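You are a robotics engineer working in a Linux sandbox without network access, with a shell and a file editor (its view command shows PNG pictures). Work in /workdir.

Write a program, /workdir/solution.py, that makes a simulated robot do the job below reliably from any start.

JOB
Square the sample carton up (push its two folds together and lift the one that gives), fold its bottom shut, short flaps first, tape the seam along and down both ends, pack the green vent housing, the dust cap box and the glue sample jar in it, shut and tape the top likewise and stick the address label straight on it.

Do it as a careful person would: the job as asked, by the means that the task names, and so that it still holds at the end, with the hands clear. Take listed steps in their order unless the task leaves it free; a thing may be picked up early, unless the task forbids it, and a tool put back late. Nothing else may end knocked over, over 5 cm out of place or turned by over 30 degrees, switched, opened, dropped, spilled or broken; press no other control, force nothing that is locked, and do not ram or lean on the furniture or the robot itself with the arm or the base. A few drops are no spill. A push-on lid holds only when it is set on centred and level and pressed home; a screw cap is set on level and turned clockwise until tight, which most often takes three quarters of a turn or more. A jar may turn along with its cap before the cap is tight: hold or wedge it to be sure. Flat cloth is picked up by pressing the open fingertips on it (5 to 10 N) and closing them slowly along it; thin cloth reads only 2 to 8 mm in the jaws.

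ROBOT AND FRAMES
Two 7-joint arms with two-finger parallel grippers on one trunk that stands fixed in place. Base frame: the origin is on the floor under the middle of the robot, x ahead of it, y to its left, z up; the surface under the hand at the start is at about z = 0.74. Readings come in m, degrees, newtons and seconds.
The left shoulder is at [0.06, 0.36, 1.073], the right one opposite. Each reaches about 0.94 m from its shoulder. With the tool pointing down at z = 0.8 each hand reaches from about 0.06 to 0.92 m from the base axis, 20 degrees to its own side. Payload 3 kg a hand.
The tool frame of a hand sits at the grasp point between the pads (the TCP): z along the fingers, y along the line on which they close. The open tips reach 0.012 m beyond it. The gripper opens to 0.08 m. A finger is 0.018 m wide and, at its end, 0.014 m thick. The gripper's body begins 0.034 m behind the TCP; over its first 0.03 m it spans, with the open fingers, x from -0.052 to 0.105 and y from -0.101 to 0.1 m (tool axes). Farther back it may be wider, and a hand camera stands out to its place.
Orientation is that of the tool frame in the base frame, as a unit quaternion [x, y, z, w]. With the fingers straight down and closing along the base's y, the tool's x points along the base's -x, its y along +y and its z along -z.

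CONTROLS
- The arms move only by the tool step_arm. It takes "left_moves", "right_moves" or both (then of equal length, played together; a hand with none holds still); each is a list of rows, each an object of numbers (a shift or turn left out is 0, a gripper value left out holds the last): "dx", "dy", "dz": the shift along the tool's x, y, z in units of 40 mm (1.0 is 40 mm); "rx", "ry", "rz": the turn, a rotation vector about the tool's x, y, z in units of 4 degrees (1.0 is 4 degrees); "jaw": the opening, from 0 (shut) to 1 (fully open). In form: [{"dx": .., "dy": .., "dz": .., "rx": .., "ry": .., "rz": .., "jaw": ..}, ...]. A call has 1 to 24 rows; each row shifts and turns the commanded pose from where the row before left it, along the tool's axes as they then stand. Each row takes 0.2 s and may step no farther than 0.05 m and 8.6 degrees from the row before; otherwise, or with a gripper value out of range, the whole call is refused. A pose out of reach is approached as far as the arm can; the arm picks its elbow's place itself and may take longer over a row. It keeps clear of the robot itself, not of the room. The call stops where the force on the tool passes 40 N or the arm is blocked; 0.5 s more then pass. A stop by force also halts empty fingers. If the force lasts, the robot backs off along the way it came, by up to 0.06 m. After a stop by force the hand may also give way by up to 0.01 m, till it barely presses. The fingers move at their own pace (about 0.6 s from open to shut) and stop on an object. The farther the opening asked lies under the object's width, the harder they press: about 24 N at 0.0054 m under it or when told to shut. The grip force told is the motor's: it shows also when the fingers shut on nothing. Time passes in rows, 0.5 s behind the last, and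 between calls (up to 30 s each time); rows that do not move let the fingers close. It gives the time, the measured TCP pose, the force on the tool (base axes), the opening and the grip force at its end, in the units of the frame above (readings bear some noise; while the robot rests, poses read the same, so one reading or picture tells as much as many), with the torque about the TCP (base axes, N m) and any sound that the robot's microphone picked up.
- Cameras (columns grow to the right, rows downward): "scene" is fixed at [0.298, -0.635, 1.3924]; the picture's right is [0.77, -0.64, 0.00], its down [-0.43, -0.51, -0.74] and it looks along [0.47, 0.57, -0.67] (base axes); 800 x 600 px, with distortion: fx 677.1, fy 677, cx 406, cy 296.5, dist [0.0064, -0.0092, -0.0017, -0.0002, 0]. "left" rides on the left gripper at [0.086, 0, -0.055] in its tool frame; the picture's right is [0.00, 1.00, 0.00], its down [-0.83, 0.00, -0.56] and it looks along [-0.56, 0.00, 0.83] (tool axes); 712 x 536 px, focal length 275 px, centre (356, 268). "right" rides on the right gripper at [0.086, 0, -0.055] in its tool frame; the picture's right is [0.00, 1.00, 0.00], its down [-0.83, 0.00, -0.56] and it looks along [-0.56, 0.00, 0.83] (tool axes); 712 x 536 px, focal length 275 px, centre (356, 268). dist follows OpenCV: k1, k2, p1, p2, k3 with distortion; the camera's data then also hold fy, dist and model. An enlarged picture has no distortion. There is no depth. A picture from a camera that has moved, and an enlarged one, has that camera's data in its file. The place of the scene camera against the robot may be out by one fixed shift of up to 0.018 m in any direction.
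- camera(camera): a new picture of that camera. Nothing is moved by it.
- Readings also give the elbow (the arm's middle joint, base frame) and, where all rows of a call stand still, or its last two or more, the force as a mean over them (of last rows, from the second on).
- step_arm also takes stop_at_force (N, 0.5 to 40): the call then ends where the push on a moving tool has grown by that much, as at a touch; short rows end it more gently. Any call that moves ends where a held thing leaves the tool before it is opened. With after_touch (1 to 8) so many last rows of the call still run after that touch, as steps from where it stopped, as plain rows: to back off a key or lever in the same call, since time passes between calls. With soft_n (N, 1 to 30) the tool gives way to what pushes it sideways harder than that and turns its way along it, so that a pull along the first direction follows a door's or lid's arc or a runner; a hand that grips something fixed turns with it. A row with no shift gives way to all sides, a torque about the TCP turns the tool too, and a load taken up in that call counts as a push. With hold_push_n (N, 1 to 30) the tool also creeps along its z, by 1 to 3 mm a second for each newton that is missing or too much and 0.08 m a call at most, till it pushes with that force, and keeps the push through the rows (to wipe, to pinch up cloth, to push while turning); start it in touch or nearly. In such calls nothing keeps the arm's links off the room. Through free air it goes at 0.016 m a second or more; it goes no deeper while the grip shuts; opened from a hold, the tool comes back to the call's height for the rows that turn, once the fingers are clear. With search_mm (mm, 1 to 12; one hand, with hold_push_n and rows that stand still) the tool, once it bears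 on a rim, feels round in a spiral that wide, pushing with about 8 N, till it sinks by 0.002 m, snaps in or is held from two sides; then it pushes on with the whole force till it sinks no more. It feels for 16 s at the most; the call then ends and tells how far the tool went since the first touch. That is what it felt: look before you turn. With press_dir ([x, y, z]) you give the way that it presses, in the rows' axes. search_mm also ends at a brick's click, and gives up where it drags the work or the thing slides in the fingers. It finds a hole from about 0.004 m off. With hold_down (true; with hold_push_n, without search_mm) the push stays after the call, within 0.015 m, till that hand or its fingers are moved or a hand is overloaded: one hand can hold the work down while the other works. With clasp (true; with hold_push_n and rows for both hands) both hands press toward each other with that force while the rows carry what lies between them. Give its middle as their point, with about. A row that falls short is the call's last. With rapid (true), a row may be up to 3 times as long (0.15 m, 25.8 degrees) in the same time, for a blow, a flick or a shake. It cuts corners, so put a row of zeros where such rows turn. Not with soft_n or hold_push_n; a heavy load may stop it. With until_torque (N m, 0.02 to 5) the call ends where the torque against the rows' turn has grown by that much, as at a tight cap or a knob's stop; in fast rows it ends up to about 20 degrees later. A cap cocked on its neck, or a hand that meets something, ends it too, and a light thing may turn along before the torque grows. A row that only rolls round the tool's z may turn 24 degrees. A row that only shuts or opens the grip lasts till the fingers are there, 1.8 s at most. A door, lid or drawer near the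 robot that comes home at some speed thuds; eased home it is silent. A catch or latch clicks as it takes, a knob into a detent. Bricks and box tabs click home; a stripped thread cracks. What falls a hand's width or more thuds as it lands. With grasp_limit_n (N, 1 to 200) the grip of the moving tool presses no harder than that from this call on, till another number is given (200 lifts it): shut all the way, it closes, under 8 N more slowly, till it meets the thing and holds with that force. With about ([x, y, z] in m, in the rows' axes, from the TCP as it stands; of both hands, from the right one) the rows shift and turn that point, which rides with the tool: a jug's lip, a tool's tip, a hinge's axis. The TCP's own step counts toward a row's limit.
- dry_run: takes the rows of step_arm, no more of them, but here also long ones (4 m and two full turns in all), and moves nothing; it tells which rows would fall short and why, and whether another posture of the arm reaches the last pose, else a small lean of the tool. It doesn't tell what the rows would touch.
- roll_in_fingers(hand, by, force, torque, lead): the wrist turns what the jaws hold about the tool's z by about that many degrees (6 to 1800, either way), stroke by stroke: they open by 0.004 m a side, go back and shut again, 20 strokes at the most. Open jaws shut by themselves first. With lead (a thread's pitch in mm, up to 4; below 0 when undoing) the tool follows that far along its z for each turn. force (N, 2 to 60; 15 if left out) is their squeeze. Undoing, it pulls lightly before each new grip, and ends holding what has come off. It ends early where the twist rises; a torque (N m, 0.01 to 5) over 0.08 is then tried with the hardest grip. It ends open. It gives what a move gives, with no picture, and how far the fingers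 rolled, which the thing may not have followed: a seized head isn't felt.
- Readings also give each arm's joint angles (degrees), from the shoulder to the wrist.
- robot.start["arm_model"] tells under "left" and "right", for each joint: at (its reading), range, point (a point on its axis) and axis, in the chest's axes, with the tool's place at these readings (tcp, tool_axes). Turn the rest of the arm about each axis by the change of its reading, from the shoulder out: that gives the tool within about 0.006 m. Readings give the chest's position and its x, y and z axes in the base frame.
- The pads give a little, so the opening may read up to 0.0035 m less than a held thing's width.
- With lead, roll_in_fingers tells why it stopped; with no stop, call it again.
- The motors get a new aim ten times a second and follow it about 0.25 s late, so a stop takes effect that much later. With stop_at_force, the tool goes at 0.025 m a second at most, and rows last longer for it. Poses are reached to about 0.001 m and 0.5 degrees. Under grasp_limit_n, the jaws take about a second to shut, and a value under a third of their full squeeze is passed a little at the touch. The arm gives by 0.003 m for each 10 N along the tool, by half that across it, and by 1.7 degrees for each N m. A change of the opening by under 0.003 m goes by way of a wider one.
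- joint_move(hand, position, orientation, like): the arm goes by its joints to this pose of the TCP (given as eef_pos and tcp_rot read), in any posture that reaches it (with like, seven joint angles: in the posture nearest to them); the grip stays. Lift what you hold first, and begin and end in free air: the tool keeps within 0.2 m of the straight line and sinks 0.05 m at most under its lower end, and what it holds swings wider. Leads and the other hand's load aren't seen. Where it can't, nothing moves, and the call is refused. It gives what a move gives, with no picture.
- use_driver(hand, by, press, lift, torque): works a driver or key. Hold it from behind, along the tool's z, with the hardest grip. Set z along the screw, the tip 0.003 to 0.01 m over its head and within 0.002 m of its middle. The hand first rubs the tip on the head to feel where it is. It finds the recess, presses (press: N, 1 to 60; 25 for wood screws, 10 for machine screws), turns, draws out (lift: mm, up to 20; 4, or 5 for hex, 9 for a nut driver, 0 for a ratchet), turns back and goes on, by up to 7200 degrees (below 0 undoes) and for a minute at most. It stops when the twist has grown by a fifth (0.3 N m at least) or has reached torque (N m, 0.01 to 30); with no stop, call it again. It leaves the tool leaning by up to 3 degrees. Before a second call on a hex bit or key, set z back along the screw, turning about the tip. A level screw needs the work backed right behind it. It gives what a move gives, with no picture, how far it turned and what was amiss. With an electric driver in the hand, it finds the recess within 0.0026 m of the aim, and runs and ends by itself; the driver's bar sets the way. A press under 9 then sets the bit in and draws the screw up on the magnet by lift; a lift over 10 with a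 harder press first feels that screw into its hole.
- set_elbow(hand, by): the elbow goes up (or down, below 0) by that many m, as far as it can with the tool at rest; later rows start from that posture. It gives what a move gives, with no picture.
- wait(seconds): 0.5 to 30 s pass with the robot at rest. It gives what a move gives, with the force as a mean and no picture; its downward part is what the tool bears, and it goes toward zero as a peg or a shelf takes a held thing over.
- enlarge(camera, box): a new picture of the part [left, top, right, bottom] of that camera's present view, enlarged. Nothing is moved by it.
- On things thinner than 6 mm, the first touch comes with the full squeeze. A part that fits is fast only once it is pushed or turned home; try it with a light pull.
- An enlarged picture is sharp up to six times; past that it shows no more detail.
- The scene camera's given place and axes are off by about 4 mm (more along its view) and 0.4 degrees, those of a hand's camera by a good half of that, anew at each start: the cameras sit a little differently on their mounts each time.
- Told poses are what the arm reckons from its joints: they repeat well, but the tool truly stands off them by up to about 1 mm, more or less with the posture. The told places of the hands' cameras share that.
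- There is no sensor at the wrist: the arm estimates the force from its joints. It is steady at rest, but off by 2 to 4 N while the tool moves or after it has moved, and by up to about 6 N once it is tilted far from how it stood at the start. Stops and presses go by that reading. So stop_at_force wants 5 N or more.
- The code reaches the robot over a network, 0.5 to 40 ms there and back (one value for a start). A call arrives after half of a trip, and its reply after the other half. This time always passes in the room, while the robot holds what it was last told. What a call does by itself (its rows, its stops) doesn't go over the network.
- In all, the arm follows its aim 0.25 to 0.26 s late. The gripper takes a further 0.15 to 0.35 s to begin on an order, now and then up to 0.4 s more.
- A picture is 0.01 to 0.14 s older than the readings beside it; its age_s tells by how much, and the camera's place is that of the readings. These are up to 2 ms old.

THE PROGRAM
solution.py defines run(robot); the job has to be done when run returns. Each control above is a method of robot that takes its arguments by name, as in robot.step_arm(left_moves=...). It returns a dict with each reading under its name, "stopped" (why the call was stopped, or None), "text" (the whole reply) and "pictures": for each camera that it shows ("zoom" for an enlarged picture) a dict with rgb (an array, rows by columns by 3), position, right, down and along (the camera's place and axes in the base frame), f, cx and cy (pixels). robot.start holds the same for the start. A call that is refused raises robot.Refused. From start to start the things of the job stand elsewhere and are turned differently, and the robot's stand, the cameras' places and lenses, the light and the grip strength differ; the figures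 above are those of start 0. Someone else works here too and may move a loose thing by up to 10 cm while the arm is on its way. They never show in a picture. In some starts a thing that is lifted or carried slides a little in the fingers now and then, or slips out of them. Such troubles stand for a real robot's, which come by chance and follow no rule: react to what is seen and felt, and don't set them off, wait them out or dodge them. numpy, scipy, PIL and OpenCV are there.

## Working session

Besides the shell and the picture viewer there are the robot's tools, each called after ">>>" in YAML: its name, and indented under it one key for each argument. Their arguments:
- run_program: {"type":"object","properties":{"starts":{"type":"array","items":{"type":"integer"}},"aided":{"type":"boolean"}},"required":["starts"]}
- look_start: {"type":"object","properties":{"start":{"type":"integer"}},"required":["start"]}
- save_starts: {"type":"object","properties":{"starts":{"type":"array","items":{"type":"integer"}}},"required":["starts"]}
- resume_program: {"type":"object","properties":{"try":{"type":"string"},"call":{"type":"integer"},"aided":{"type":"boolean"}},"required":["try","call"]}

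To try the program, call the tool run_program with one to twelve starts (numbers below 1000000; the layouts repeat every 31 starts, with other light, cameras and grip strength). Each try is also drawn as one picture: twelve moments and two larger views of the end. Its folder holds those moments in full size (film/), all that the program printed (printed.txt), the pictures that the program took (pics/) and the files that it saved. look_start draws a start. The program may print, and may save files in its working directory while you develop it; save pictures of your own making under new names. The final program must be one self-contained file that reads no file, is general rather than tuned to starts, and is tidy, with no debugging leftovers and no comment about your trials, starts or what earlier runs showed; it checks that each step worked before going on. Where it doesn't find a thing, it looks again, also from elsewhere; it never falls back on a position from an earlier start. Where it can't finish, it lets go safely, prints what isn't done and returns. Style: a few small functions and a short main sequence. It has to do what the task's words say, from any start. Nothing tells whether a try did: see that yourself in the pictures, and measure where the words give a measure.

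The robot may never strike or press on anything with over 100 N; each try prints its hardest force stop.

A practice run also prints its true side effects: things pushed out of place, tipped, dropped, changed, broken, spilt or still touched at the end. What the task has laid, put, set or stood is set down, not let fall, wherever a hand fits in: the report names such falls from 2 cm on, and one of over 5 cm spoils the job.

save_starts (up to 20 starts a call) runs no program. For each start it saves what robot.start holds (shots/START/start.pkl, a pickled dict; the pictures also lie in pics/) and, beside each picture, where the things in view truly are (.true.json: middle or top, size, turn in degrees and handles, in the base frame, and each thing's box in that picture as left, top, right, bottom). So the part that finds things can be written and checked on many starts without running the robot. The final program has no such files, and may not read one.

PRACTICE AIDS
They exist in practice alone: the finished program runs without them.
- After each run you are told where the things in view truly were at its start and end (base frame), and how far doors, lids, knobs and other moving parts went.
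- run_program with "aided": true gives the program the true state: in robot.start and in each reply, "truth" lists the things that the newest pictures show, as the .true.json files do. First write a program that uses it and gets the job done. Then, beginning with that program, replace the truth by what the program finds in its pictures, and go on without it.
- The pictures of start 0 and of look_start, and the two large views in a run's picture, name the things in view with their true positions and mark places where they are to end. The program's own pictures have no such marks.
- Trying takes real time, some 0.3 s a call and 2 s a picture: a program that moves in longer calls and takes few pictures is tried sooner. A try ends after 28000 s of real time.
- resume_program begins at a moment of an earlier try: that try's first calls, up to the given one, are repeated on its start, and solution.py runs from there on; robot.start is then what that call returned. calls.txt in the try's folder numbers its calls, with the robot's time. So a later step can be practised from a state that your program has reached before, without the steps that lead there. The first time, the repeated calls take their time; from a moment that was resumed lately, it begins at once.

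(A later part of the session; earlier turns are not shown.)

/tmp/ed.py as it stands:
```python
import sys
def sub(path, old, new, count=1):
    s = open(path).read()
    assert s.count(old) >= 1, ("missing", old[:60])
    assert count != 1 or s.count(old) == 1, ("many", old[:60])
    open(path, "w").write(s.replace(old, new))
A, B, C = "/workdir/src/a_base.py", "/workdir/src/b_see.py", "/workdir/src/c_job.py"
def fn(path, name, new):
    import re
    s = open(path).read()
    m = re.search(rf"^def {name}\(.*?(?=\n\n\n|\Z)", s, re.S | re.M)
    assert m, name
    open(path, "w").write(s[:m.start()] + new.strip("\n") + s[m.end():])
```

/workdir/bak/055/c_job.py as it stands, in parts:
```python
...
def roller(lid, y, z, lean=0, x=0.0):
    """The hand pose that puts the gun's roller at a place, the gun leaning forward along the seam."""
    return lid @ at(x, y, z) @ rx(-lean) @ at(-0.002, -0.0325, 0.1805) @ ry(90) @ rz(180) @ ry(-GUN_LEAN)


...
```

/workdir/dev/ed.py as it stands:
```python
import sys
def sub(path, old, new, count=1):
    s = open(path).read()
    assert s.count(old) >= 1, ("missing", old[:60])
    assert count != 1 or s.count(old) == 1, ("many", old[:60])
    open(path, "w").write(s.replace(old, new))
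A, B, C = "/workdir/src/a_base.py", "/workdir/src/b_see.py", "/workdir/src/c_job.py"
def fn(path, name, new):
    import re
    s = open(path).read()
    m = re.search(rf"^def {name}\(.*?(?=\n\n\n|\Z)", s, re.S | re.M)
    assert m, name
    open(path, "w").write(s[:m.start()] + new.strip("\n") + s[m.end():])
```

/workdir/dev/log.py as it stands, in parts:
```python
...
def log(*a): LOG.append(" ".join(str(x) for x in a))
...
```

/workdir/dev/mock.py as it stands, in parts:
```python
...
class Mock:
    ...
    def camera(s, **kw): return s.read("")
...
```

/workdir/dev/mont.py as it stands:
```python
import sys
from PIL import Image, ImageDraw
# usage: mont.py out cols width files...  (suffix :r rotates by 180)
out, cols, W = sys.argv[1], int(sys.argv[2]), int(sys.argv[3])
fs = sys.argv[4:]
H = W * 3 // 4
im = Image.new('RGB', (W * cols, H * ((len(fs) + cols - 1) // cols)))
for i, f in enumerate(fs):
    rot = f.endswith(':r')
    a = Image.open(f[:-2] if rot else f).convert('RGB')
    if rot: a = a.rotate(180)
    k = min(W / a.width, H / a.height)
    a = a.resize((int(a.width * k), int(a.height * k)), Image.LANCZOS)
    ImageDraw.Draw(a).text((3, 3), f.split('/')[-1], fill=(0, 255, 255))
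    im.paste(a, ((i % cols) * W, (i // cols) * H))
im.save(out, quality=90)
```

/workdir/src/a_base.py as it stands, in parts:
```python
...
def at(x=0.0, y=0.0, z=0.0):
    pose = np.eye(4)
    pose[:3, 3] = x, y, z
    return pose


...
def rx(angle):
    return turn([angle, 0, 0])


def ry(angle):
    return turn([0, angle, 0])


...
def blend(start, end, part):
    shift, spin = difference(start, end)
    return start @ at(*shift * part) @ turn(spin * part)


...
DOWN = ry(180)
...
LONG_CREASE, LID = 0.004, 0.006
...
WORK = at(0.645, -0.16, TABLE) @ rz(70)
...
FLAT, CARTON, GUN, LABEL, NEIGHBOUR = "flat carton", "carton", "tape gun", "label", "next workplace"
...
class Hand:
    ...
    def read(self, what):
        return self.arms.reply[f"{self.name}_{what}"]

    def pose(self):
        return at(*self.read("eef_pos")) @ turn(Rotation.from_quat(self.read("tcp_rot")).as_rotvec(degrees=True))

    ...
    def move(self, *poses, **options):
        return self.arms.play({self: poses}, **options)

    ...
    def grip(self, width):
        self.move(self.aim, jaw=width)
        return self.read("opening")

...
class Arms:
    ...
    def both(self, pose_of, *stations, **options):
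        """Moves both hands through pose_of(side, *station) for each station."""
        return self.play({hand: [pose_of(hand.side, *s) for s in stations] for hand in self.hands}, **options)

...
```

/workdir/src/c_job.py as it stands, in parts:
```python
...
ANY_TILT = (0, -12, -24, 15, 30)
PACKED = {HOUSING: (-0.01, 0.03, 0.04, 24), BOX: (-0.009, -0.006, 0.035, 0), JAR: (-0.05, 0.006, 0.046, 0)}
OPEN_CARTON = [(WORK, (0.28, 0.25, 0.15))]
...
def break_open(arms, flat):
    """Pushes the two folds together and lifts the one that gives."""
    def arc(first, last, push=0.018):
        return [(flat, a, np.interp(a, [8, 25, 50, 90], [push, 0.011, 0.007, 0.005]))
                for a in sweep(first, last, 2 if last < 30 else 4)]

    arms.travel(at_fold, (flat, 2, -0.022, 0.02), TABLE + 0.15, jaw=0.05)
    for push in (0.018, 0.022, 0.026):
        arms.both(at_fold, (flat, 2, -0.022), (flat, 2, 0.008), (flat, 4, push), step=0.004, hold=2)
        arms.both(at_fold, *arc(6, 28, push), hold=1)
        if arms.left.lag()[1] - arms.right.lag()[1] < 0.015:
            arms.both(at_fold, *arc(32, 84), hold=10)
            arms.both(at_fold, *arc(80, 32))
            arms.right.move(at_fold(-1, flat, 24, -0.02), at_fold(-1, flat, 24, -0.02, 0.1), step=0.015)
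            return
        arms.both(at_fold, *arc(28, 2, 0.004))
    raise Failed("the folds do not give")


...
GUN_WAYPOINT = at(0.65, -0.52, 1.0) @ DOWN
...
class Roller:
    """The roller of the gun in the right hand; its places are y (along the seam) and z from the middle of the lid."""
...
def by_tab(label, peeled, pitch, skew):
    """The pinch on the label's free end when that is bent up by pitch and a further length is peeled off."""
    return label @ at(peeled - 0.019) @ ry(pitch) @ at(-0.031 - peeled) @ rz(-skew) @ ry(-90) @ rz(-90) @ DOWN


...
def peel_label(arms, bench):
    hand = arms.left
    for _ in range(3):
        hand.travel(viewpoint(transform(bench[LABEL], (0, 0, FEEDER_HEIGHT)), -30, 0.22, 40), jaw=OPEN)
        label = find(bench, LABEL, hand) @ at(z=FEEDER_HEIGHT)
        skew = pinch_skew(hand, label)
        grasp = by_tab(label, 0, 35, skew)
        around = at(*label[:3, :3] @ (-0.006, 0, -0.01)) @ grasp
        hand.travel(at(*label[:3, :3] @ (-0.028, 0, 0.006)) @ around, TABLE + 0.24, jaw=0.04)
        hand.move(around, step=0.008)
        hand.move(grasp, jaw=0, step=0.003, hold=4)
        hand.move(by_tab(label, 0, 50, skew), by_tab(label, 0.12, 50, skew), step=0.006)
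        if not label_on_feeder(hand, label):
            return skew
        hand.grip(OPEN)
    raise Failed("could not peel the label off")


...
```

```bash
cd /workdir && cat rs; ls dev/ | tr '\n' ' '; mkdir -p bak/076 && cp src/*.py bak/076/
```

```text
#!/usr/bin/env python3
# rs run stepno|@call [last] [mode] [extra files]: builds solution.py to resume that run; prints the call number
import sys, glob, re, pickle, os, subprocess
os.chdir('/workdir'); a = sys.argv[1:] + ['99', 'see'][len(sys.argv) - 3:]; D = sorted(glob.glob(f'runs/{a[0]}*'))[0]
names = ['find', 'clear', 'square', 'fold the b', 'tape the b', 'turn', 'pack', 'fold the t', 'tape the t', 'stick']
rows = [(int(re.search(r'call (\d+)', l)[1]), next(i for i, n in enumerate(names) if l[3:].startswith(n)), l[l.index('{'):].strip()) for l in open(D + '/log.txt') if l.startswith('==')]
if a[1][0] == '@': call = int(a[1][1:]); _, n, bench = [r for r in rows if r[0] <= call][-1]
else: call, n, bench = [r for r in rows if r[1] == int(a[1])][0]
A = pickle.load(open(D + '/aims.pkl', 'rb')); aim = A[max(k for k in A if k <= call)]
subprocess.run(['./mk', *a[3:]], env={**os.environ, 'PRE': f"FIRST,LAST,BASE={n},{a[2]},{call};BENCH={bench};AIM={aim};CAL={A.get(-1)}\n" + os.environ.get('PRE', '')}); print(D, 'call', call)
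aid.py col.py collect.py e1.py e2.py e3.py ed.py edges.pkl fo.py guns.pkl guns.py kin.py lab.py label_ok.py lay.py lib.py lib0.py log.py mock.py mock2.py mont.py off.py ov.py pics.py plan.py sq.py t_chk.py t_edge.py t_loc.py tail.py tails.py vis.py x1.py 
```

```bash
cd /workdir && cat > dev/x_gun.py <<'E'
def tape_seam(arms, bench, rim):
    hand = arms.right; roller = Roller(hand, bench[CARTON] @ at(z=rim + LID))
    goal = roller.pose(-0.11, -0.03, x=-0.18)
    def snap():
        log("   grip", hand.read("gripper_force"), hand.read("moment")); arms.robot.camera(camera="scene"); arms.robot.camera(camera="right")
    snap(); hand.move(GUN_WAYPOINT); snap()
    try:
        for part in (0.4, 0.7, 0.85, 0.93, 1):
            hand.move(blend(GUN_WAYPOINT, goal, part)); snap()
    except Failed as e: log("X", e); snap()
    raise SystemError
E
./rs 076_start124 @103 4 see dev/x_gun.py
```

```text
runs/076_start124 call 103
```

>>> resume_program:
  try: "076_start124"
  call: 103
  aided: true

```text
start 124: the program ran to its end; ended at 233 s after 14 calls; force stops 0; side effects: lab carton back bottom is still touched; lab carton front bottom is still touched; picture: runs/077_start124/film.png
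truly, at the start (base frame, m): sample carton middle [0.687, -0.116, 0.742], turned -81.0 degrees; green vent housing middle [0.735, 0.186, 0.755], turned 8.0 degrees; sample carton inside top [0.643, -0.123, 0.823], turned -81.0 degrees; dust cap box middle [0.666, 0.298, 0.758], turned 162.0 degrees; glue sample jar middle [0.674, 0.067, 0.762], turned 147.0 degrees; address label middle [0.888, 0.16, 0.815], turned -78.0 degrees; sample carton back bottom flap middle [0.621, -0.288, 0.751], turned to 0.0 degrees (shut 90.0, open 0.0); sample carton right bottom flap middle [0.631, -0.328, 0.745], turned to -0.0 degrees (shut 90.0, open 0.0); sample carton back wall middle [0.711, -0.274, 0.751], turned to 178.0 degrees (shut 90.0, open 0.0); sample carton front bottom flap middle [0.596, -0.131, 0.742], turned to 0.0 degrees (shut 90.0, open 0.0); sample carton right wall middle [0.718, -0.314, 0.745], turned to 2.0 degrees (shut 90.0, open 0.0); sample carton left bottom flap middle [0.594, -0.09, 0.748], turned to 0.0 degrees (shut 90.0, open 0.0); sample carton left wall middle [0.68, -0.077, 0.748], turned to 2.0 degrees (shut 90.0, open 0.0); sample carton back top flap middle [0.802, -0.26, 0.751], turned to 0.0 degrees (shut 90.0, open 0.0); sample carton right top flap middle [0.804, -0.3, 0.745], turned to -0.0 degrees (shut 90.0, open 0.0); sample carton front top flap middle [0.777, -0.102, 0.742], turned to 0.0 degrees (shut 90.0, open 0.0)
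truly, at the end (base frame, m): sample carton middle [0.615, -0.237, 0.871], turned -19.0 degrees; green vent housing middle [0.58, 0.385, 0.755], turned -90.0 degrees; sample carton inside top [0.642, -0.16, 0.916], turned -19.0 degrees; dust cap box middle [0.666, 0.298, 0.758], turned 162.0 degrees; glue sample jar middle [0.581, 0.215, 0.762], turned 135.0 degrees; address label middle [0.888, 0.16, 0.815], turned -78.0 degrees; sample carton left bottom flap middle [0.567, -0.134, 0.919], turned to 89.5 degrees (shut 90.0, open 0.0); sample carton front bottom flap middle [0.628, -0.199, 0.927], turned to 83.7 degrees (shut 90.0, open 0.0); sample carton back bottom flap middle [0.659, -0.122, 0.926], turned to 83.8 degrees (shut 90.0, open 0.0); sample carton left wall middle [0.529, -0.12, 0.871], turned to 88.5 degrees (shut 90.0, open 0.0); sample carton back wall middle [0.673, -0.084, 0.871], turned to 91.5 degrees (shut 90.0, open 0.0); sample carton right bottom flap middle [0.721, -0.187, 0.918], turned to 90.0 degrees (shut 90.0, open 0.0); sample carton left top flap middle [0.529, -0.12, 0.784], turned to 0.0 degrees (shut 90.0, open 0.0); sample carton front top flap middle [0.615, -0.236, 0.78], turned to 1.3 degrees (shut 90.0, open 0.0); sample carton back top flap middle [0.673, -0.084, 0.78], turned to 0.4 degrees (shut 90.0, open 0.0); sample carton right wall middle [0.759, -0.201, 0.871], turned to 88.5 degrees (shut 90.0, open 0.0)
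truly, parts that move: sample carton back bottom flap turns from 90 (shut) to 0 (open) degrees: 0 at the start, 0 to 90.3 on the way, 83.8 at the end; sample carton right bottom flap turns from 90 (shut) to 0 (open) degrees: -0 at the start, -7.7 to 148.9 on the way, 90 at the end; sample carton back wall turns from 90 (shut) to 0 (open) degrees: 178 at the start, 48.3 to 178 on the way, 91.5 at the end; sample carton front bottom flap turns from 90 (shut) to 0 (open) degrees: 0 at the start, 0 to 90.3 on the way, 83.7 at the end; sample carton right wall turns from 90 (shut) to 0 (open) degrees: 2 at the start, 2 to 131.7 on the way, 88.5 at the end; sample carton left bottom flap turns from 90 (shut) to 0 (open) degrees: 0 at the start, -7.3 to 143.3 on the way, 89.5 at the end; sample carton left wall turns from 90 (shut) to 0 (open) degrees: 2 at the start, 2 to 131.7 on the way, 88.5 at the end; sample carton back top flap turns from 90 (shut) to 0 (open) degrees: 0 at the start, 0 to 1.4 on the way, 0.4 at the end
CRASH
```

```bash
cd /workdir && ./lg | cut -c1-200 | head -24; ls runs/077_start124/pics/*.png | tr '\n' ' '
```

```text
== tape the bottom (call 103)
   grip 29.1 [-0.16, 0.26, 0.08]
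#106 228s tape_seam R[651,-520,1000] e1,0,0 F0,0,-4 o21.8 | c[615,-237,871 -19 90] w89 b90,90,90,90 t0,?,1,1
   grip 29.0 [-0.11, 0.38, 0.09]
#109 230s tape_seam R[678,-464,1029] e1,0,-1 F-1,0,-4 o21.8 | c[615,-237,871 -19 90] w89 b90,90,90,90 t0,?,1,1
   grip 29.1 [-0.06, 0.33, -0.01]
   ! 112 tape_seam heard: thud
#112 232s tape_seam R[698,-421,1052] e1,0,0 F0,1,0 o0.0 | c[615,-237,871 -19 90] w89 b90,90,90,90 t0,?,1,1
   grip 22.1 [-0.17, 0.06, 0.17]
   ! 115 tape_seam stopped in row 3 (right hand): the held thing left the tool; the commanded pose is now the measured one
#115 232s tape_seam R[701,-415,1055] e0,0,0 F0,2,0 o0.0 | c[615,-237,871 -19 90] w88 b90,90,84,84 t0,?,1,0
X stopped in row 3 (right hand): the held thing left the tool; the commanded pose is now the measured one
   grip 23.1 [-0.28, -0.1, -0.02]
CRASH Traceback (most recent call last):
  File "solution.py", line 1346, in run
    try: _run(Spy(robot))
         ~~~~^^^^^^^^^^^^
  File "solution.py", line 1254, in run
    steps[0][1]()
    ~~~~~~~~~~~^^
  File "solution.py", line 1244, in 
    ("tape the bottom", lambda: attempt(tape_seam, arms, bench, RIM_INVERTED)),
                                ~~~~~~~^^^^^^^^^^^^^^^^^^^^^^^^^^^^^^^^^^^^^^
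  File "solution.py", line 1227, in attempt
runs/077_start124/pics/132_scene.png runs/077_start124/pics/133_right.png runs/077_start124/pics/135_scene.png runs/077_start124/pics/136_right.png runs/077_start124/pics/138_scene.png runs/077_start124/pics/139_right.png runs/077_start124/pics/141_scene.png runs/077_start124/pics/142_right.png runs/077_start124/pics/144_scene.png runs/077_start124/pics/145_right.png 
```

```bash
cd /workdir && P=runs/077_start124/pics; python3 dev/mont.py v/m.jpg 4 480 $P/132_scene.png $P/135_scene.png $P/138_scene.png $P/141_scene.png $P/133_right.png $P/136_right.png $P/139_right.png $P/142_right.png
```

```text
(no output)
```

View /workdir/v/m.jpg

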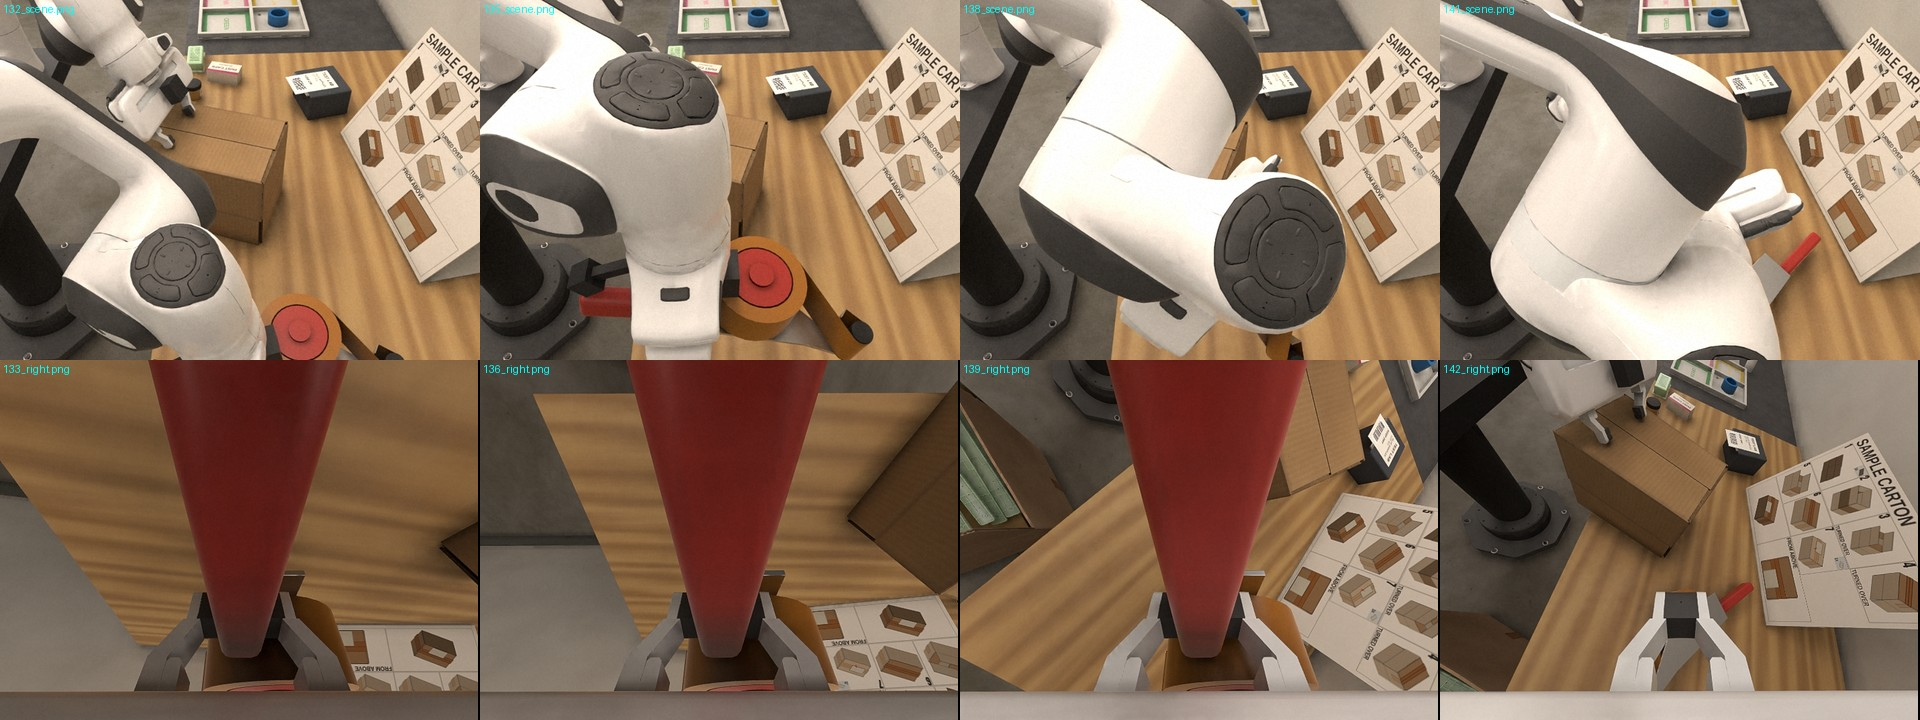

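```bash
cd /workdir; Q='s/XXX//' W=150 D=runs/076_start125 ./lg 315 324; Q='s/XXX//' W=150 D=runs/076_start129 ./lg 286 294; Q='s/XXX//' W=250 D=runs/076_start148 ./lg 36 41; for s in 131 132 143 148 150; do grep -B1 -A3 "see label" runs/076_start$s/log.txt | tail -4 | cut -c1-110 | sed -n '1p;4p'; done
```

```text
#316 704s travel R[520,-560,1060] e0,0,0 F1,0,-2 q(-20,-7,-4,128,0,59,-68) | c[617,-238,792 160 90] w90 b?,90,?,90 t90,90,90,90
#317 707s travel L[853,91,961] e0,-1,0 F-1,0,0 q(16,52,3,62,3,47,-14) | c[617,-238,792 160 90] w90 b90,?,?,90 t90,90,90,90
   see label 0.92 at 890,72,-12 err 0,1,0
#319 711s travel L[812,89,829] e0,0,0 F-1,-1,-1 o39.9 q(54,72,-53,87,-33,-19,-10) | c[617,-238,792 160 90] w90 b90,90,?,90 t90,90,90,90
#320 713s peel_label L[840,82,822] e0,0,0 F-2,1,-1 o39.9 q(47,72,-46,77,-36,-13,-12) | c[617,-238,792 160 90] w90 b90,90,?,90 t90,90,90,90
   ! 321 peel_label stopped in row 3 (left hand): the force on the tool passed its limit at 40 N (the readings are from after the stop); the commanded
#321 714s peel_label L[840,83,832] e0,0,0 F2,0,10 o1.0 q(48,72,-48,78,-35,-14,-11) | c[617,-238,792 160 90] w90 b90,90,?,90 t90,90,90,90
FAILED ['stick_label', 'peel_label', 'move', '_play', 'play', 'require'] stopped in row 3 (left hand): the force on the tool passed its limit at 40 N 
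   TROUBLE stopped in row 3 (left hand): the force on the tool passed its limit at 40 N (the readings are from after the stop); the commanded pose is 
#322 715s grip L[841,82,834] e1,-1,2 F0,-1,-1 o21.4 q(48,72,-49,78,-34,-15,-11) | c[617,-238,792 160 90] w90 b90,90,?,90 t90,90,90,90
#323 718s let_go L[842,83,1032] e2,0,-8 F-1,0,-1 o21.4 q(35,41,-24,86,-44,3,-31) | c[617,-238,792 160 90] w90 b90,?,?,90 t90,90,90,90
#324 719s grip R[520,-560,1060] e0,1,0 F0,-1,-1 q(-20,-7,-4,128,0,58,-68) | c[617,-238,792 160 90] w90 b90,?,?,90 t90,90,90,90
#287 655s travel R[521,-559,1059] e1,1,-1 F0,0,0 q(-30,-7,6,128,1,59,-69) | c[617,-237,792 160 90] w90 b?,90,?,90 t90,90,90,90
#288 657s travel L[831,197,960] e-1,0,-2 F-1,0,-1 q(2,41,12,81,-1,39,-20) | c[617,-237,792 160 90] w90 b?,?,?,90 t90,90,90,90
   see label 0.92 at 868,176,-11 err 1,-1,0
#290 661s travel L[790,191,828] e-1,0,-1 F1,0,2 o40.0 q(39,54,-33,88,-120,8,56) | c[617,-237,792 160 90] w90 b90,90,?,90 t90,90,?,90
#291 663s peel_label L[818,185,823] e0,0,0 F-1,-1,1 o40.0 q(37,58,-34,80,-109,5,46) | c[617,-237,792 160 90] w90 b90,90,?,90 t90,90,?,90
   ! 292 peel_label stopped in row 4 (left hand): the force on the tool passed its limit at 40 N (the readings are from after the stop); the commanded
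#292 664s peel_label L[823,184,832] e0,0,0 F0,0,3 o0.3 q(37,58,-35,80,-106,5,43) | c[617,-237,792 160 90] w90 b90,90,?,90 t90,90,?,90
FAILED ['stick_label', 'peel_label', 'move', '_play', 'play', 'require'] stopped in row 4 (left hand): the force on the tool passed its limit at 40 N 
   TROUBLE stopped in row 4 (left hand): the force on the tool passed its limit at 40 N (the readings are from after the stop); the commanded pose is 
#293 665s grip L[823,185,832] e0,0,-1 F-2,1,2 o20.3 q(37,58,-35,80,-106,5,44) | c[617,-237,792 160 90] w90 b90,90,?,90 t90,90,?,90
#294 668s let_go L[824,185,1039] e1,1,-1 F0,0,2 o20.3 q(33,32,-27,95,-71,10,-8) | c[617,-237,792 160 90] w? b?,?,?,? t90,?,90,90
#36 62s travel R[618,-266,994] e0,-1,-1 F1,0,0 q(8,8,1,120,0,52,9) | c[646,-188,742 -91 0] w2 b0,-0,0,0 t0,?,0,0
   see flat carton 1.03 at 645,-187,-1 err -2,1,0
#38 67s travel L[646,-49,771] e-1,0,-2 F1,-1,-2 o49.9 q(18,53,18,89,-10,36,-54) R[640,-494,777] e1,0,0 F0,0,1 o49.9 q(-22,38,6,110,24,41,-126) | c[646,-188,742 -91 0] w2 b0,-0,0,0 t0,-0,0,?
   ! 39 break_open stopped in row 8 (left hand): the force on the tool passed its limit at 40 N (the readings are from after the stop); the commanded pose is now the measured one
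#39 69s break_open L[647,-48,754] e0,0,0 F-1,-2,0 o49.9 q(18,55,18,88,-10,34,-55) R[639,-494,758] e0,0,0 F-1,0,-1 o49.9 q(-22,40,6,110,25,38,-127) | c[646,-188,742 -91 0] w2 b0,-0,0,0 t0,-0,0,?
   TROUBLE stopped in row 8 (left hand): the force on the tool passed its limit at 40 N (the readings are from after the stop); the commanded pose is now the measured one
#40 70s grip L[647,-48,754] e0,0,0 F-1,-2,-1 o70.1 q(18,55,18,88,-10,34,-55) | c[646,-188,742 -91 0] w2 b0,-0,0,0 t0,-0,0,?
#41 74s let_go L[648,-47,1040] e0,1,0 F0,0,-1 o70.1 q(14,30,24,85,-4,61,-55) | c[646,-188,742 -91 0] w2 b?,-0,0,0 t?,-0,0,0
   see label 0.92 at 910,104,-31 err 4,-1,-0
#304 685s peel_label<stick_label L[872,126,832] e0,0,-1 F0,0,2 o0.4 q(42,77,-52,70,-41,-16,-14) | c[618,-238,7
   see label 0.92 at 768,184,-12 err 2,-1,-1
#291 670s peel_label<stick_label L[721,193,835] e-3,1,3 F-13,2,8 o0.4 q(30,38,-15,107,-130,22,53) | c[615,-243
   see label 0.92 at 862,10,-0 err 2,0,-0
#358 773s peel_label<stick_label L[817,9,834] e-1,-1,1 F-3,-1,2 o0.4 q(50,69,-43,75,-47,-5,6) | c[618,-240,792
   see label 0.92 at 861,58,-0 err 1,-2,-0
#302 688s peel_label<stick_label L[817,58,834] e0,0,1 F-2,0,3 o0.3 q(47,66,-42,75,-74,-4,29) | c[619,-238,792 
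   see label 0.92 at 855,72,-25 err 0,0,0
#301 685s peel_label<stick_label L[814,90,835] e-1,0,2 F-3,0,4 o0.4 q(58,77,-63,84,-44,-20,4) | c[619,-237,792
```

```bash
cd /workdir && Q='s/XXX//' W=200 D=runs/076_start143 ./lg 268 273; Q='s/XXX//' W=200 D=runs/076_start125 ./lg 235 238; cat dev/col.py | cut -c1-260; grep -n "^def " dev/kin.py
```

```text
#268 566s travel L[628,-206,980] e0,1,1 F-1,0,-1 o45.9 q(32,49,12,63,22,60,99) | c[619,-237,792 159 90] w88 b90,90,90,? t-1,-1,-50,-50
#269 569s put_in L[621,-205,801] e-1,0,0 F-1,0,-1 o45.9 q(33,63,13,64,24,46,92) | c[619,-237,792 159 90] w88 b90,90,90,90 t-1,-1,-50,?
   ! 270 put_in the left wrist leant on something, up to 10 N
#270 570s put_in L[623,-206,789] e0,-1,3 F-1,0,0 o45.9 q(33,65,13,63,24,45,91) | c[619,-237,792 159 90] w88 b90,90,90,90 t-1,-1,-50,?
   ! 271 grip the left wrist leant on something, up to 13 N
#271 572s grip L[622,-206,789] e0,-1,3 F0,0,-1 o65.9 q(33,65,13,63,24,45,92) | c[619,-237,792 159 90] w88 b90,90,90,90 t-1,-1,-50,?
   ! 272 put_in the left wrist leant on something, up to 9 N
#272 573s put_in L[622,-205,825] e-1,0,0 F1,0,-1 o65.9 q(33,61,12,66,24,47,93) | c[619,-237,792 159 90] w88 b90,90,90,90 t-1,-1,-50,?
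#273 575s put_in L[628,-207,980] e0,0,0 F-1,0,-2 o65.9 q(33,49,11,64,23,60,100) | c[619,-237,792 159 90] w88 b90,90,90,? t-1,-1,-50,-50
#235 512s put_in L[621,-205,801] e-1,0,0 F-2,3,-2 o46.2 q(33,64,12,64,25,46,92) | c[619,-238,792 160 90] w89 b90,90,90,90 t-1,-1,-50,?
   ! 236 put_in the left wrist leant on something, up to 8 N
#236 513s put_in L[622,-205,788] e0,0,2 F-2,2,-1 o46.2 q(33,65,12,63,25,46,91) | c[619,-238,792 160 90] w89 b90,90,90,90 t-1,-1,-50,?
   ! 237 grip the left wrist leant on something, up to 10 N
#237 514s grip L[622,-205,788] e0,0,2 F-2,2,-2 o66.3 q(33,65,12,63,25,45,91) | c[619,-238,792 160 90] w89 b90,90,90,90 t-1,-1,-50,?
   ! 238 put_in the left wrist leant on something, up to 8 N
#238 516s put_in L[621,-205,825] e-1,0,0 F0,3,-3 o66.3 q(33,60,12,66,25,47,93) | c[619,-238,792 160 90] w89 b90,90,90,90 t-1,-1,-50,?
# rough collision shapes of arm and hand
def hand_boxes(w):
    f = [((-.01, s * w / 2, -.012), (.01, s * (w / 2 + .015), .012)) for s in (1, -1)] + [((-.011, s * w / 2, -.034), (.011, s * (w / 2 + .025), -.012)) for s in (1, -1)]
    return dict(fing=f, bar=[((-.02, -.102, -.06), (.02, .102, -.034)), ((-.026, -.1, -.095), (.026, .1, -.06))],
                cam=[((.072, -.017, -.082), (.107, .017, -.043)), ((.02, -.008, -.085), (.08, .008, -.06))], blk=[((-.052, -.015, -.078), (-.02, .015, -.042))])
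def surf(lo, hi, d=.012):
    lo, hi = np.minimum(lo, hi), np.maximum(lo, hi)
    g = np.stack(np.meshgrid(*[np.linspace(a, b, int((b - a) / d) + 2) for a, b in zip(lo, hi)]), -1).reshape(-1, 3)
    return g[((g == lo) | (g == hi)).any(1)]
def sdf(P, M, lo, hi):
    lo, hi = np.minimum(lo, hi), np.maximum(lo, hi)
    q = abs((P - M[:3, 3]) @ M[:3, :3] - (lo + hi) / 2) - (hi - lo) / 2
_pc = {}
def parts(q, h, w):
    F = frames(q, h); M = F[-1]; k = round(w, 3)
    if k not in _pc: _pc[k] = {n: np.vstack([surf(*b) for b in bs]) for n, bs in hand_boxes(k).items()}
    out = {n: (P @ M[:3, :3].T + M[:3, 3], 0) for n, P in _pc[k].items()}
    seg = lambda A, a, b, n=6: np.linspace(a, b, n) @ A[:3, :3].T + A[:3, 3]
    ring = np.array([[.044 * cos(a), .044 * sin(a), z] for a in range(0, 360, 20) for z in (-.105, -.125)])
    out["flange"] = (ring @ M[:3, :3].T + M[:3, 3], 0)
    out["l7"] = (seg(M, V(0, 0, -.145), V(0, 0, -.245)), .044)
    out["l6"] = (seg(F[5], V(0, 0, -.06), V(0, 0, .01)), .052)
    out["l5"] = (seg(F[4], V(0, 0, -.384), V(0, 0, -.2), 8), .056)
    out["l5b"] = (seg(F[4], V(0, .08, -.2), V(0, .08, 0), 8), .035)
    return out
def between(qa, wa, qb, wb):
    A, Bp = parts(qa, "left", wa), parts(qb, "right", wb); best = (9, "")
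    for P, q, h, w, f in ((A, qb, "right", wb, "{}-{}"), (Bp, qa, "left", wa, "{1}-{0}")):
        M = frames(q, h)[-1]
        for n, (pts, r) in P.items():
            if np.linalg.norm(pts - M[:3, 3], axis=1).min() > .25: continue
            for m, bs in hand_boxes(w).items():
                best = min(best, (min(sdf(pts, M, *b).min() for b in bs) - r, f.format(n, m)))
    for n, (p, r) in A.items():
        for m, (p2, r2) in Bp.items():
            if (r or n == "flange") and (r2 or m == "flange"): best = min(best, (np.linalg.norm(p[:, None] - p2, axis=2).min() - r - r2, f"{n}-{m}"))
    return best
def against(q, h, w, obst, skip=()):
    best = (9, "")
    for n, (pts, r) in parts(q, h, w).items():
        for m, box in obst.items():
            if n == "fing" and m.startswith(tuple(skip) or "?"): continue
            best = min(best, (sdf(pts, *box).min() - r, f"{h[0]}.{n}-{m}"))
    return best
6:def frames(q, h):
16:def ik(M, q, h, it=30, null=0.05):
33:def track(path, h, q=HOME, show=True, names=None):
```

```bash
cd /workdir && head -50 dev/kin.py | cut -c1-220; sed -n 1,12p dev/mock2.py | cut -c1-200
```

```text
# offline Panda kinematics in the robot's joint readings
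import numpy as np
LO = np.radians([-164, -99, -164, 6, -164, -33, -209]); HI = np.radians([164, 99, 164, 174, 164, 179, 119])
DH = [(0, 0, 0), (0, 0, -1), (0, .316, 1), (.0825, 0, 1), (-.0825, .384, -1), (0, 0, 1), (.088, 0, 1)]
MIR = np.diag([1., -1, 1, 1])
def frames(q, h):
    s = [q[0], q[1], q[2], -q[3], q[4], np.pi - q[5], q[6]]
    M = np.eye(4); M[:3, 3] = (.06, -.36, 1.073); out = []
    for (a, d, al), t in zip(DH, s):
        c, n = np.cos(t), np.sin(t); ca = 1 - abs(al)
        M = M @ np.array([[c, -n, 0, a], [n * ca, c * ca, -al, -al * d], [n * al, c * al, ca, ca * d], [0, 0, 0, 1]])
        out.append(M)
    out.append(M @ np.array([[-1., 0, 0, 0], [0, -1, 0, 0], [0, 0, 1, .207], [0, 0, 0, 1]]))
    return out if h == "right" else [MIR @ F @ MIR for F in out]
SG = np.array([1, 1, 1, -1, 1, -1, 1])
def ik(M, q, h, it=30, null=0.05):
    if h == "left": M = MIR @ M @ MIR
    q = np.array(q, float); lo = LO.copy(); lo[3] = np.radians(20)
    for k in range(it):
        F = frames(q, "right"); E = F[-1]
        Z = np.array([f[:3, 2] for f in F[:7]]) * SG[:, None]; O = np.array([f[:3, 3] for f in F[:7]])
        J = np.vstack([np.cross(Z, E[:3, 3] - O).T, Z.T * .3])
        e = np.r_[M[:3, 3] - E[:3, 3], .3 * Rot.from_matrix(M[:3, :3] @ E[:3, :3].T).as_rotvec()]
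        Ji = J.T @ np.linalg.inv(J @ J.T + 2e-4 * np.eye(6))
        u = (2 * q - lo - HI) / (HI - lo)
        dq = Ji @ e
        if k < it - 3:
            n = np.linalg.svd(J)[2][-1]; dq = dq - n * np.clip(n @ (u ** 5 * 3 + .15 * u), -1, 1) * null
        dq *= min(1, .3 / (abs(dq).max() + 1e-9))
        q = np.clip(q + dq, lo, HI)
    return q, np.linalg.norm(e)
HOME = np.radians([5, 20, 3, 110, 0, 50, 0])
def track(path, h, q=HOME, show=True, names=None):
    A = frames(q, h)[-1]; worst = 0; marg = 999
    for i, B in enumerate(path):
        n = int(max(1, dist(A, B) / .04, ang(A, B) / 10)); w = 0; m = 999
        for k in range(n):
            q, e = ik(blend(A, B, (k + 1) / n), q, h, 8); w = max(w, e)
            lo = LO.copy(); lo[3] = np.radians(27); m = min(m, np.degrees(np.minimum(q - lo, HI - q).min()))
        A = B; worst = max(worst, w); marg = min(marg, m)
        if show:
            F = frames(q, h)
            print(names[i] if names else i, f"err {w*1000:.0f} marg {m:.0f}", np.degrees(q).round().astype(int), "elbow", F[3][:3, 3].round(2), "wrist", F[5][:3, 3].round(2))
    return q, worst, marg
# kinematic + rough collision dry run of the whole program
import sys, types, numpy as np, pickle, os
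K = {}; exec(open('/workdir/dev/mock.py').read(), K); exec(open('/workdir/dev/col.py').read(), K); exec(open('/workdir/dev/lay.py').read(), K)
def dry(n, first=0, last=99, lim=.004, pre=""):
    S = {}; exec("".join(open('/workdir/' + f).read() for f in ("src/a_base.py", "src/c_job.py", "dev/log.py", "dev/aid.py")) + pre, S)
    S["MOCK"] = True; at, rz, V = S["at"], S["rz"], K["V"]
    d = K["layout"](n); c, y = K["flat"](d); d["sample carton"] = dict(name="sample carton", centre=c, yaw=y, tilt=0)
    known = pickle.load(open('/workdir/dev/guns.pkl', 'rb')) if os.path.exists('/workdir/dev/guns.pkl') else {}
    if n in known: d.update(known[n])
    d.setdefault("red tape gun", dict(name="red tape gun", centre=[.8, c[1] - .46, .769], yaw=0, tilt=0))
    st = pickle.load(open(f'/workdir/shots/{n}/start.pkl', 'rb'))
    pose = {h: [K["T"](st[h + "_eef_pos"], K["Rot"].from_quat(st[h + "_tcp_rot"]).as_matrix())] for h in ("left", "right")}
```

```bash
cd /workdir && cat > dev/kk.py <<'E'
# loads kinematics (K) and the program (globals)
import numpy as np
K = {}; exec(open('/workdir/dev/mock.py').read(), K); exec(open('/workdir/dev/col.py').read(), K)
exec("".join(open('/workdir/src/' + f).read() for f in ("a_base.py", "b_see.py", "c_job.py")))
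np.set_printoptions(precision=3, suppress=True, linewidth=200)
E
cat > /tmp/t.py <<'E'
exec(open('/workdir/dev/kk.py').read())
V=K["V"]
obst={"near":(WORK,V(-.078,.1185,0),V(.078,.1215,.179)),"far":(WORK,V(-.078,-.1215,0),V(.078,-.1185,.179)),
 "wall+":(WORK,V(.08,-.12,0),V(.083,.12,.103)),"wall-":(WORK,V(-.083,-.12,0),V(-.08,.12,.103)),
 "flap+":(WORK@at(.08,0,.103)@ry(50),V(-.0015,-.118,0),V(.0015,.118,.08)),"flap-":(WORK@at(-.08,0,.103)@ry(-50),V(-.0015,-.118,0),V(.0015,.118,.08))}
q0=np.radians([33,65,13,63,24,45,91])
def rep(M):
    q,e=K["ik"](M,q0,"left",30,0); out=[]
    for n,(p,r) in K["parts"](q,"left",.046).items():
        for m,b in obst.items(): out.append((round((K["sdf"](p,*b).min()-r)*1000),n,m))
    return np.degrees(q).round(), sorted(out)[:4]
for x,y,z,t in((-.05,.006,.046,30),(-.05,.006,.049,30),(-.009,-.006,.035,30),(-.018,-.011,.027,30),(-.048,.006,.046,36),(-.048,0,.046,36)):
    print(x,y,z,t,*rep(WORK@at(x,y,z)@ry(t)@DOWN))
E
python3 /tmp/t.py
```

```text
-0.05 0.006 0.046 30 [33. 65. 13. 63. 24. 45. 91.] [(-5, 'l6', 'near'), (-2, 'l5b', 'flap+'), (-1, 'cam', 'flap-'), (10, 'bar', 'near')]
-0.05 0.006 0.049 30 [33. 65. 13. 63. 24. 45. 91.] [(-2, 'l6', 'near'), (0, 'cam', 'flap-'), (0, 'l5b', 'flap+'), (11, 'bar', 'near')]
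-0.009 -0.006 0.035 30 [30. 66. 13. 62. 24. 47. 88.] [(-6, 'l5b', 'flap+'), (-1, 'flange', 'flap+'), (1, 'flange', 'wall+'), (1, 'l6', 'near')]
-0.018 -0.011 0.027 30 [31. 70. 13. 58. 24. 48. 89.] [(-17, 'l5b', 'flap+'), (-2, 'l6', 'near'), (4, 'cam', 'flap-'), (5, 'bar', 'far')]
-0.048 0.006 0.046 36 [29. 66. 17. 65. 28. 44. 86.] [(-19, 'l5b', 'flap+'), (-12, 'l6', 'near'), (11, 'bar', 'near'), (11, 'cam', 'flap-')]
-0.048 0 0.046 36 [29. 67. 17. 62. 27. 45. 86.] [(-19, 'l5b', 'flap+'), (-8, 'l6', 'near'), (11, 'cam', 'flap-'), (16, 'bar', 'far')]
```

```bash
cd /workdir && cat >> /tmp/t.py <<'E'
print()
for x,y,z,l,t in((-.05,.006,.046,4,30),(-.049,.002,.046,4,30),(-.049,.002,.046,3,30),(-.049,-.002,.046,0,30),(-.009,-.006,.035,2,30),(-.018,-.011,.027,1.5,30),(-.042,-.006,.044,2,30),(-.042,-.006,.044,0,30),(-.009,-.006,.044,0,30)):
    print(x,y,z,l,*rep(WORK@at(x,y,z)@rx(l)@ry(t)@DOWN))
E
python3 /tmp/t.py | tail -9
```

```text
-0.05 0.006 0.046 4 [33. 68. 12. 57. 23. 52. 94.] [(-1, 'cam', 'flap-'), (-1, 'l5b', 'flap+'), (6, 'l6', 'near'), (12, 'bar', 'near')]
-0.049 0.002 0.046 4 [33. 69. 12. 55. 23. 53. 94.] [(-1, 'cam', 'flap-'), (-1, 'l5b', 'flap+'), (8, 'l6', 'near'), (14, 'bar', 'far')]
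-0.049 0.002 0.046 3 [33. 68. 12. 57. 23. 51. 94.] [(-2, 'l5b', 'flap+'), (-1, 'cam', 'flap-'), (5, 'l6', 'near'), (15, 'bar', 'far')]
-0.049 -0.002 0.046 0 [33. 67. 13. 59. 24. 47. 92.] [(-3, 'l5b', 'flap+'), (-1, 'cam', 'flap-'), (0, 'l6', 'near'), (14, 'bar', 'far')]
-0.009 -0.006 0.035 2 [30. 68. 12. 60. 24. 50. 90.] [(-3, 'l5b', 'flap+'), (-1, 'flange', 'flap+'), (1, 'flange', 'wall+'), (5, 'blk', 'wall+')]
-0.018 -0.011 0.027 1.5 [31. 71. 12. 55. 23. 50. 90.] [(-15, 'l5b', 'flap+'), (3, 'l6', 'near'), (4, 'bar', 'far'), (4, 'cam', 'flap-')]
-0.042 -0.006 0.044 2 [33. 69. 12. 55. 23. 51. 93.] [(-6, 'l5b', 'flap+'), (1, 'cam', 'flap-'), (7, 'l6', 'near'), (8, 'bar', 'far')]
-0.042 -0.006 0.044 0 [33. 68. 12. 58. 23. 48. 92.] [(-7, 'l5b', 'flap+'), (1, 'cam', 'flap-'), (1, 'l6', 'near'), (10, 'bar', 'far')]
-0.009 -0.006 0.044 0 [30. 65. 13. 63. 24. 47. 88.] [(1, 'l5b', 'flap+'), (5, 'blk', 'wall+'), (5, 'flange', 'flap+'), (7, 'l6', 'near')]
```

```bash
cd /workdir && python3 - <<'E'
exec(open('/workdir/dev/ed.py').read())
sub(C,"JAR: (-0.05, 0.006, 0.046, 0)","JAR: (-0.049, 0.002, 0.046, 4)")
sub(C,"""        grasp = by_tab(label, 0, 35, skew)
        around = at(*label[:3, :3] @ (-0.006, 0, -0.01)) @ grasp
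""","""        pinch = at(z=0.001) @ by_tab(label, 0, 35, skew)
        around = at(*label[:3, :3] @ (-0.006, 0, -0.011)) @ pinch
""")
sub(C,"""        hand.move(around, step=0.008)
        hand.move(grasp, jaw=0, step=0.003, hold=4)
""","""        hand.move(around, pinch, step=0.005)
        hand.grip(0.008)
        hand.grip(0)
""")
sub(C,"""    for push in (0.018, 0.022, 0.026):
        arms.both(at_fold, (flat, 2, -0.022), (flat, 2, 0.008), (flat, 4, push), step=0.004, hold=2)
""","""    arms.both(at_fold, *((flat, 2, -0.022, lift) for lift in (0.004, 0.003, 0.002, 0.001, 0)), step=0.004)
    for push in (0.018, 0.022, 0.026):
        arms.both(at_fold, (flat, 2, -0.022), (flat, 2, 0.008), (flat, 4, push), step=0.004, hold=2)
""")
E
ls runs/076_start126/pics/*.png | tail -9 | xargs -n1 basename | tr '\n' ' '; ls runs/076_start137/pics/*.png | tail -9 | xargs -n1 basename | tr '\n' ' '
A=runs/076_start124/pics; python3 dev/mont.py v/m.jpg 3 600 $A/148_right.png $A/150_right.png $(ls runs/076_start126/pics/*.png | tail -3 | head -2) $(ls runs/076_start137/pics/*.png | tail -4 | head -2)
```

```text
132_right.png 151_right.png 153_right.png 155_right.png 157_right.png 168_right.png 170_right.png 172_right.png 174_right.png 050_left.png 062_left.png 065_left.png 067_left.png 069_left.png 078_left.png 080_left.png 082_left.png 085_left.png 
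```

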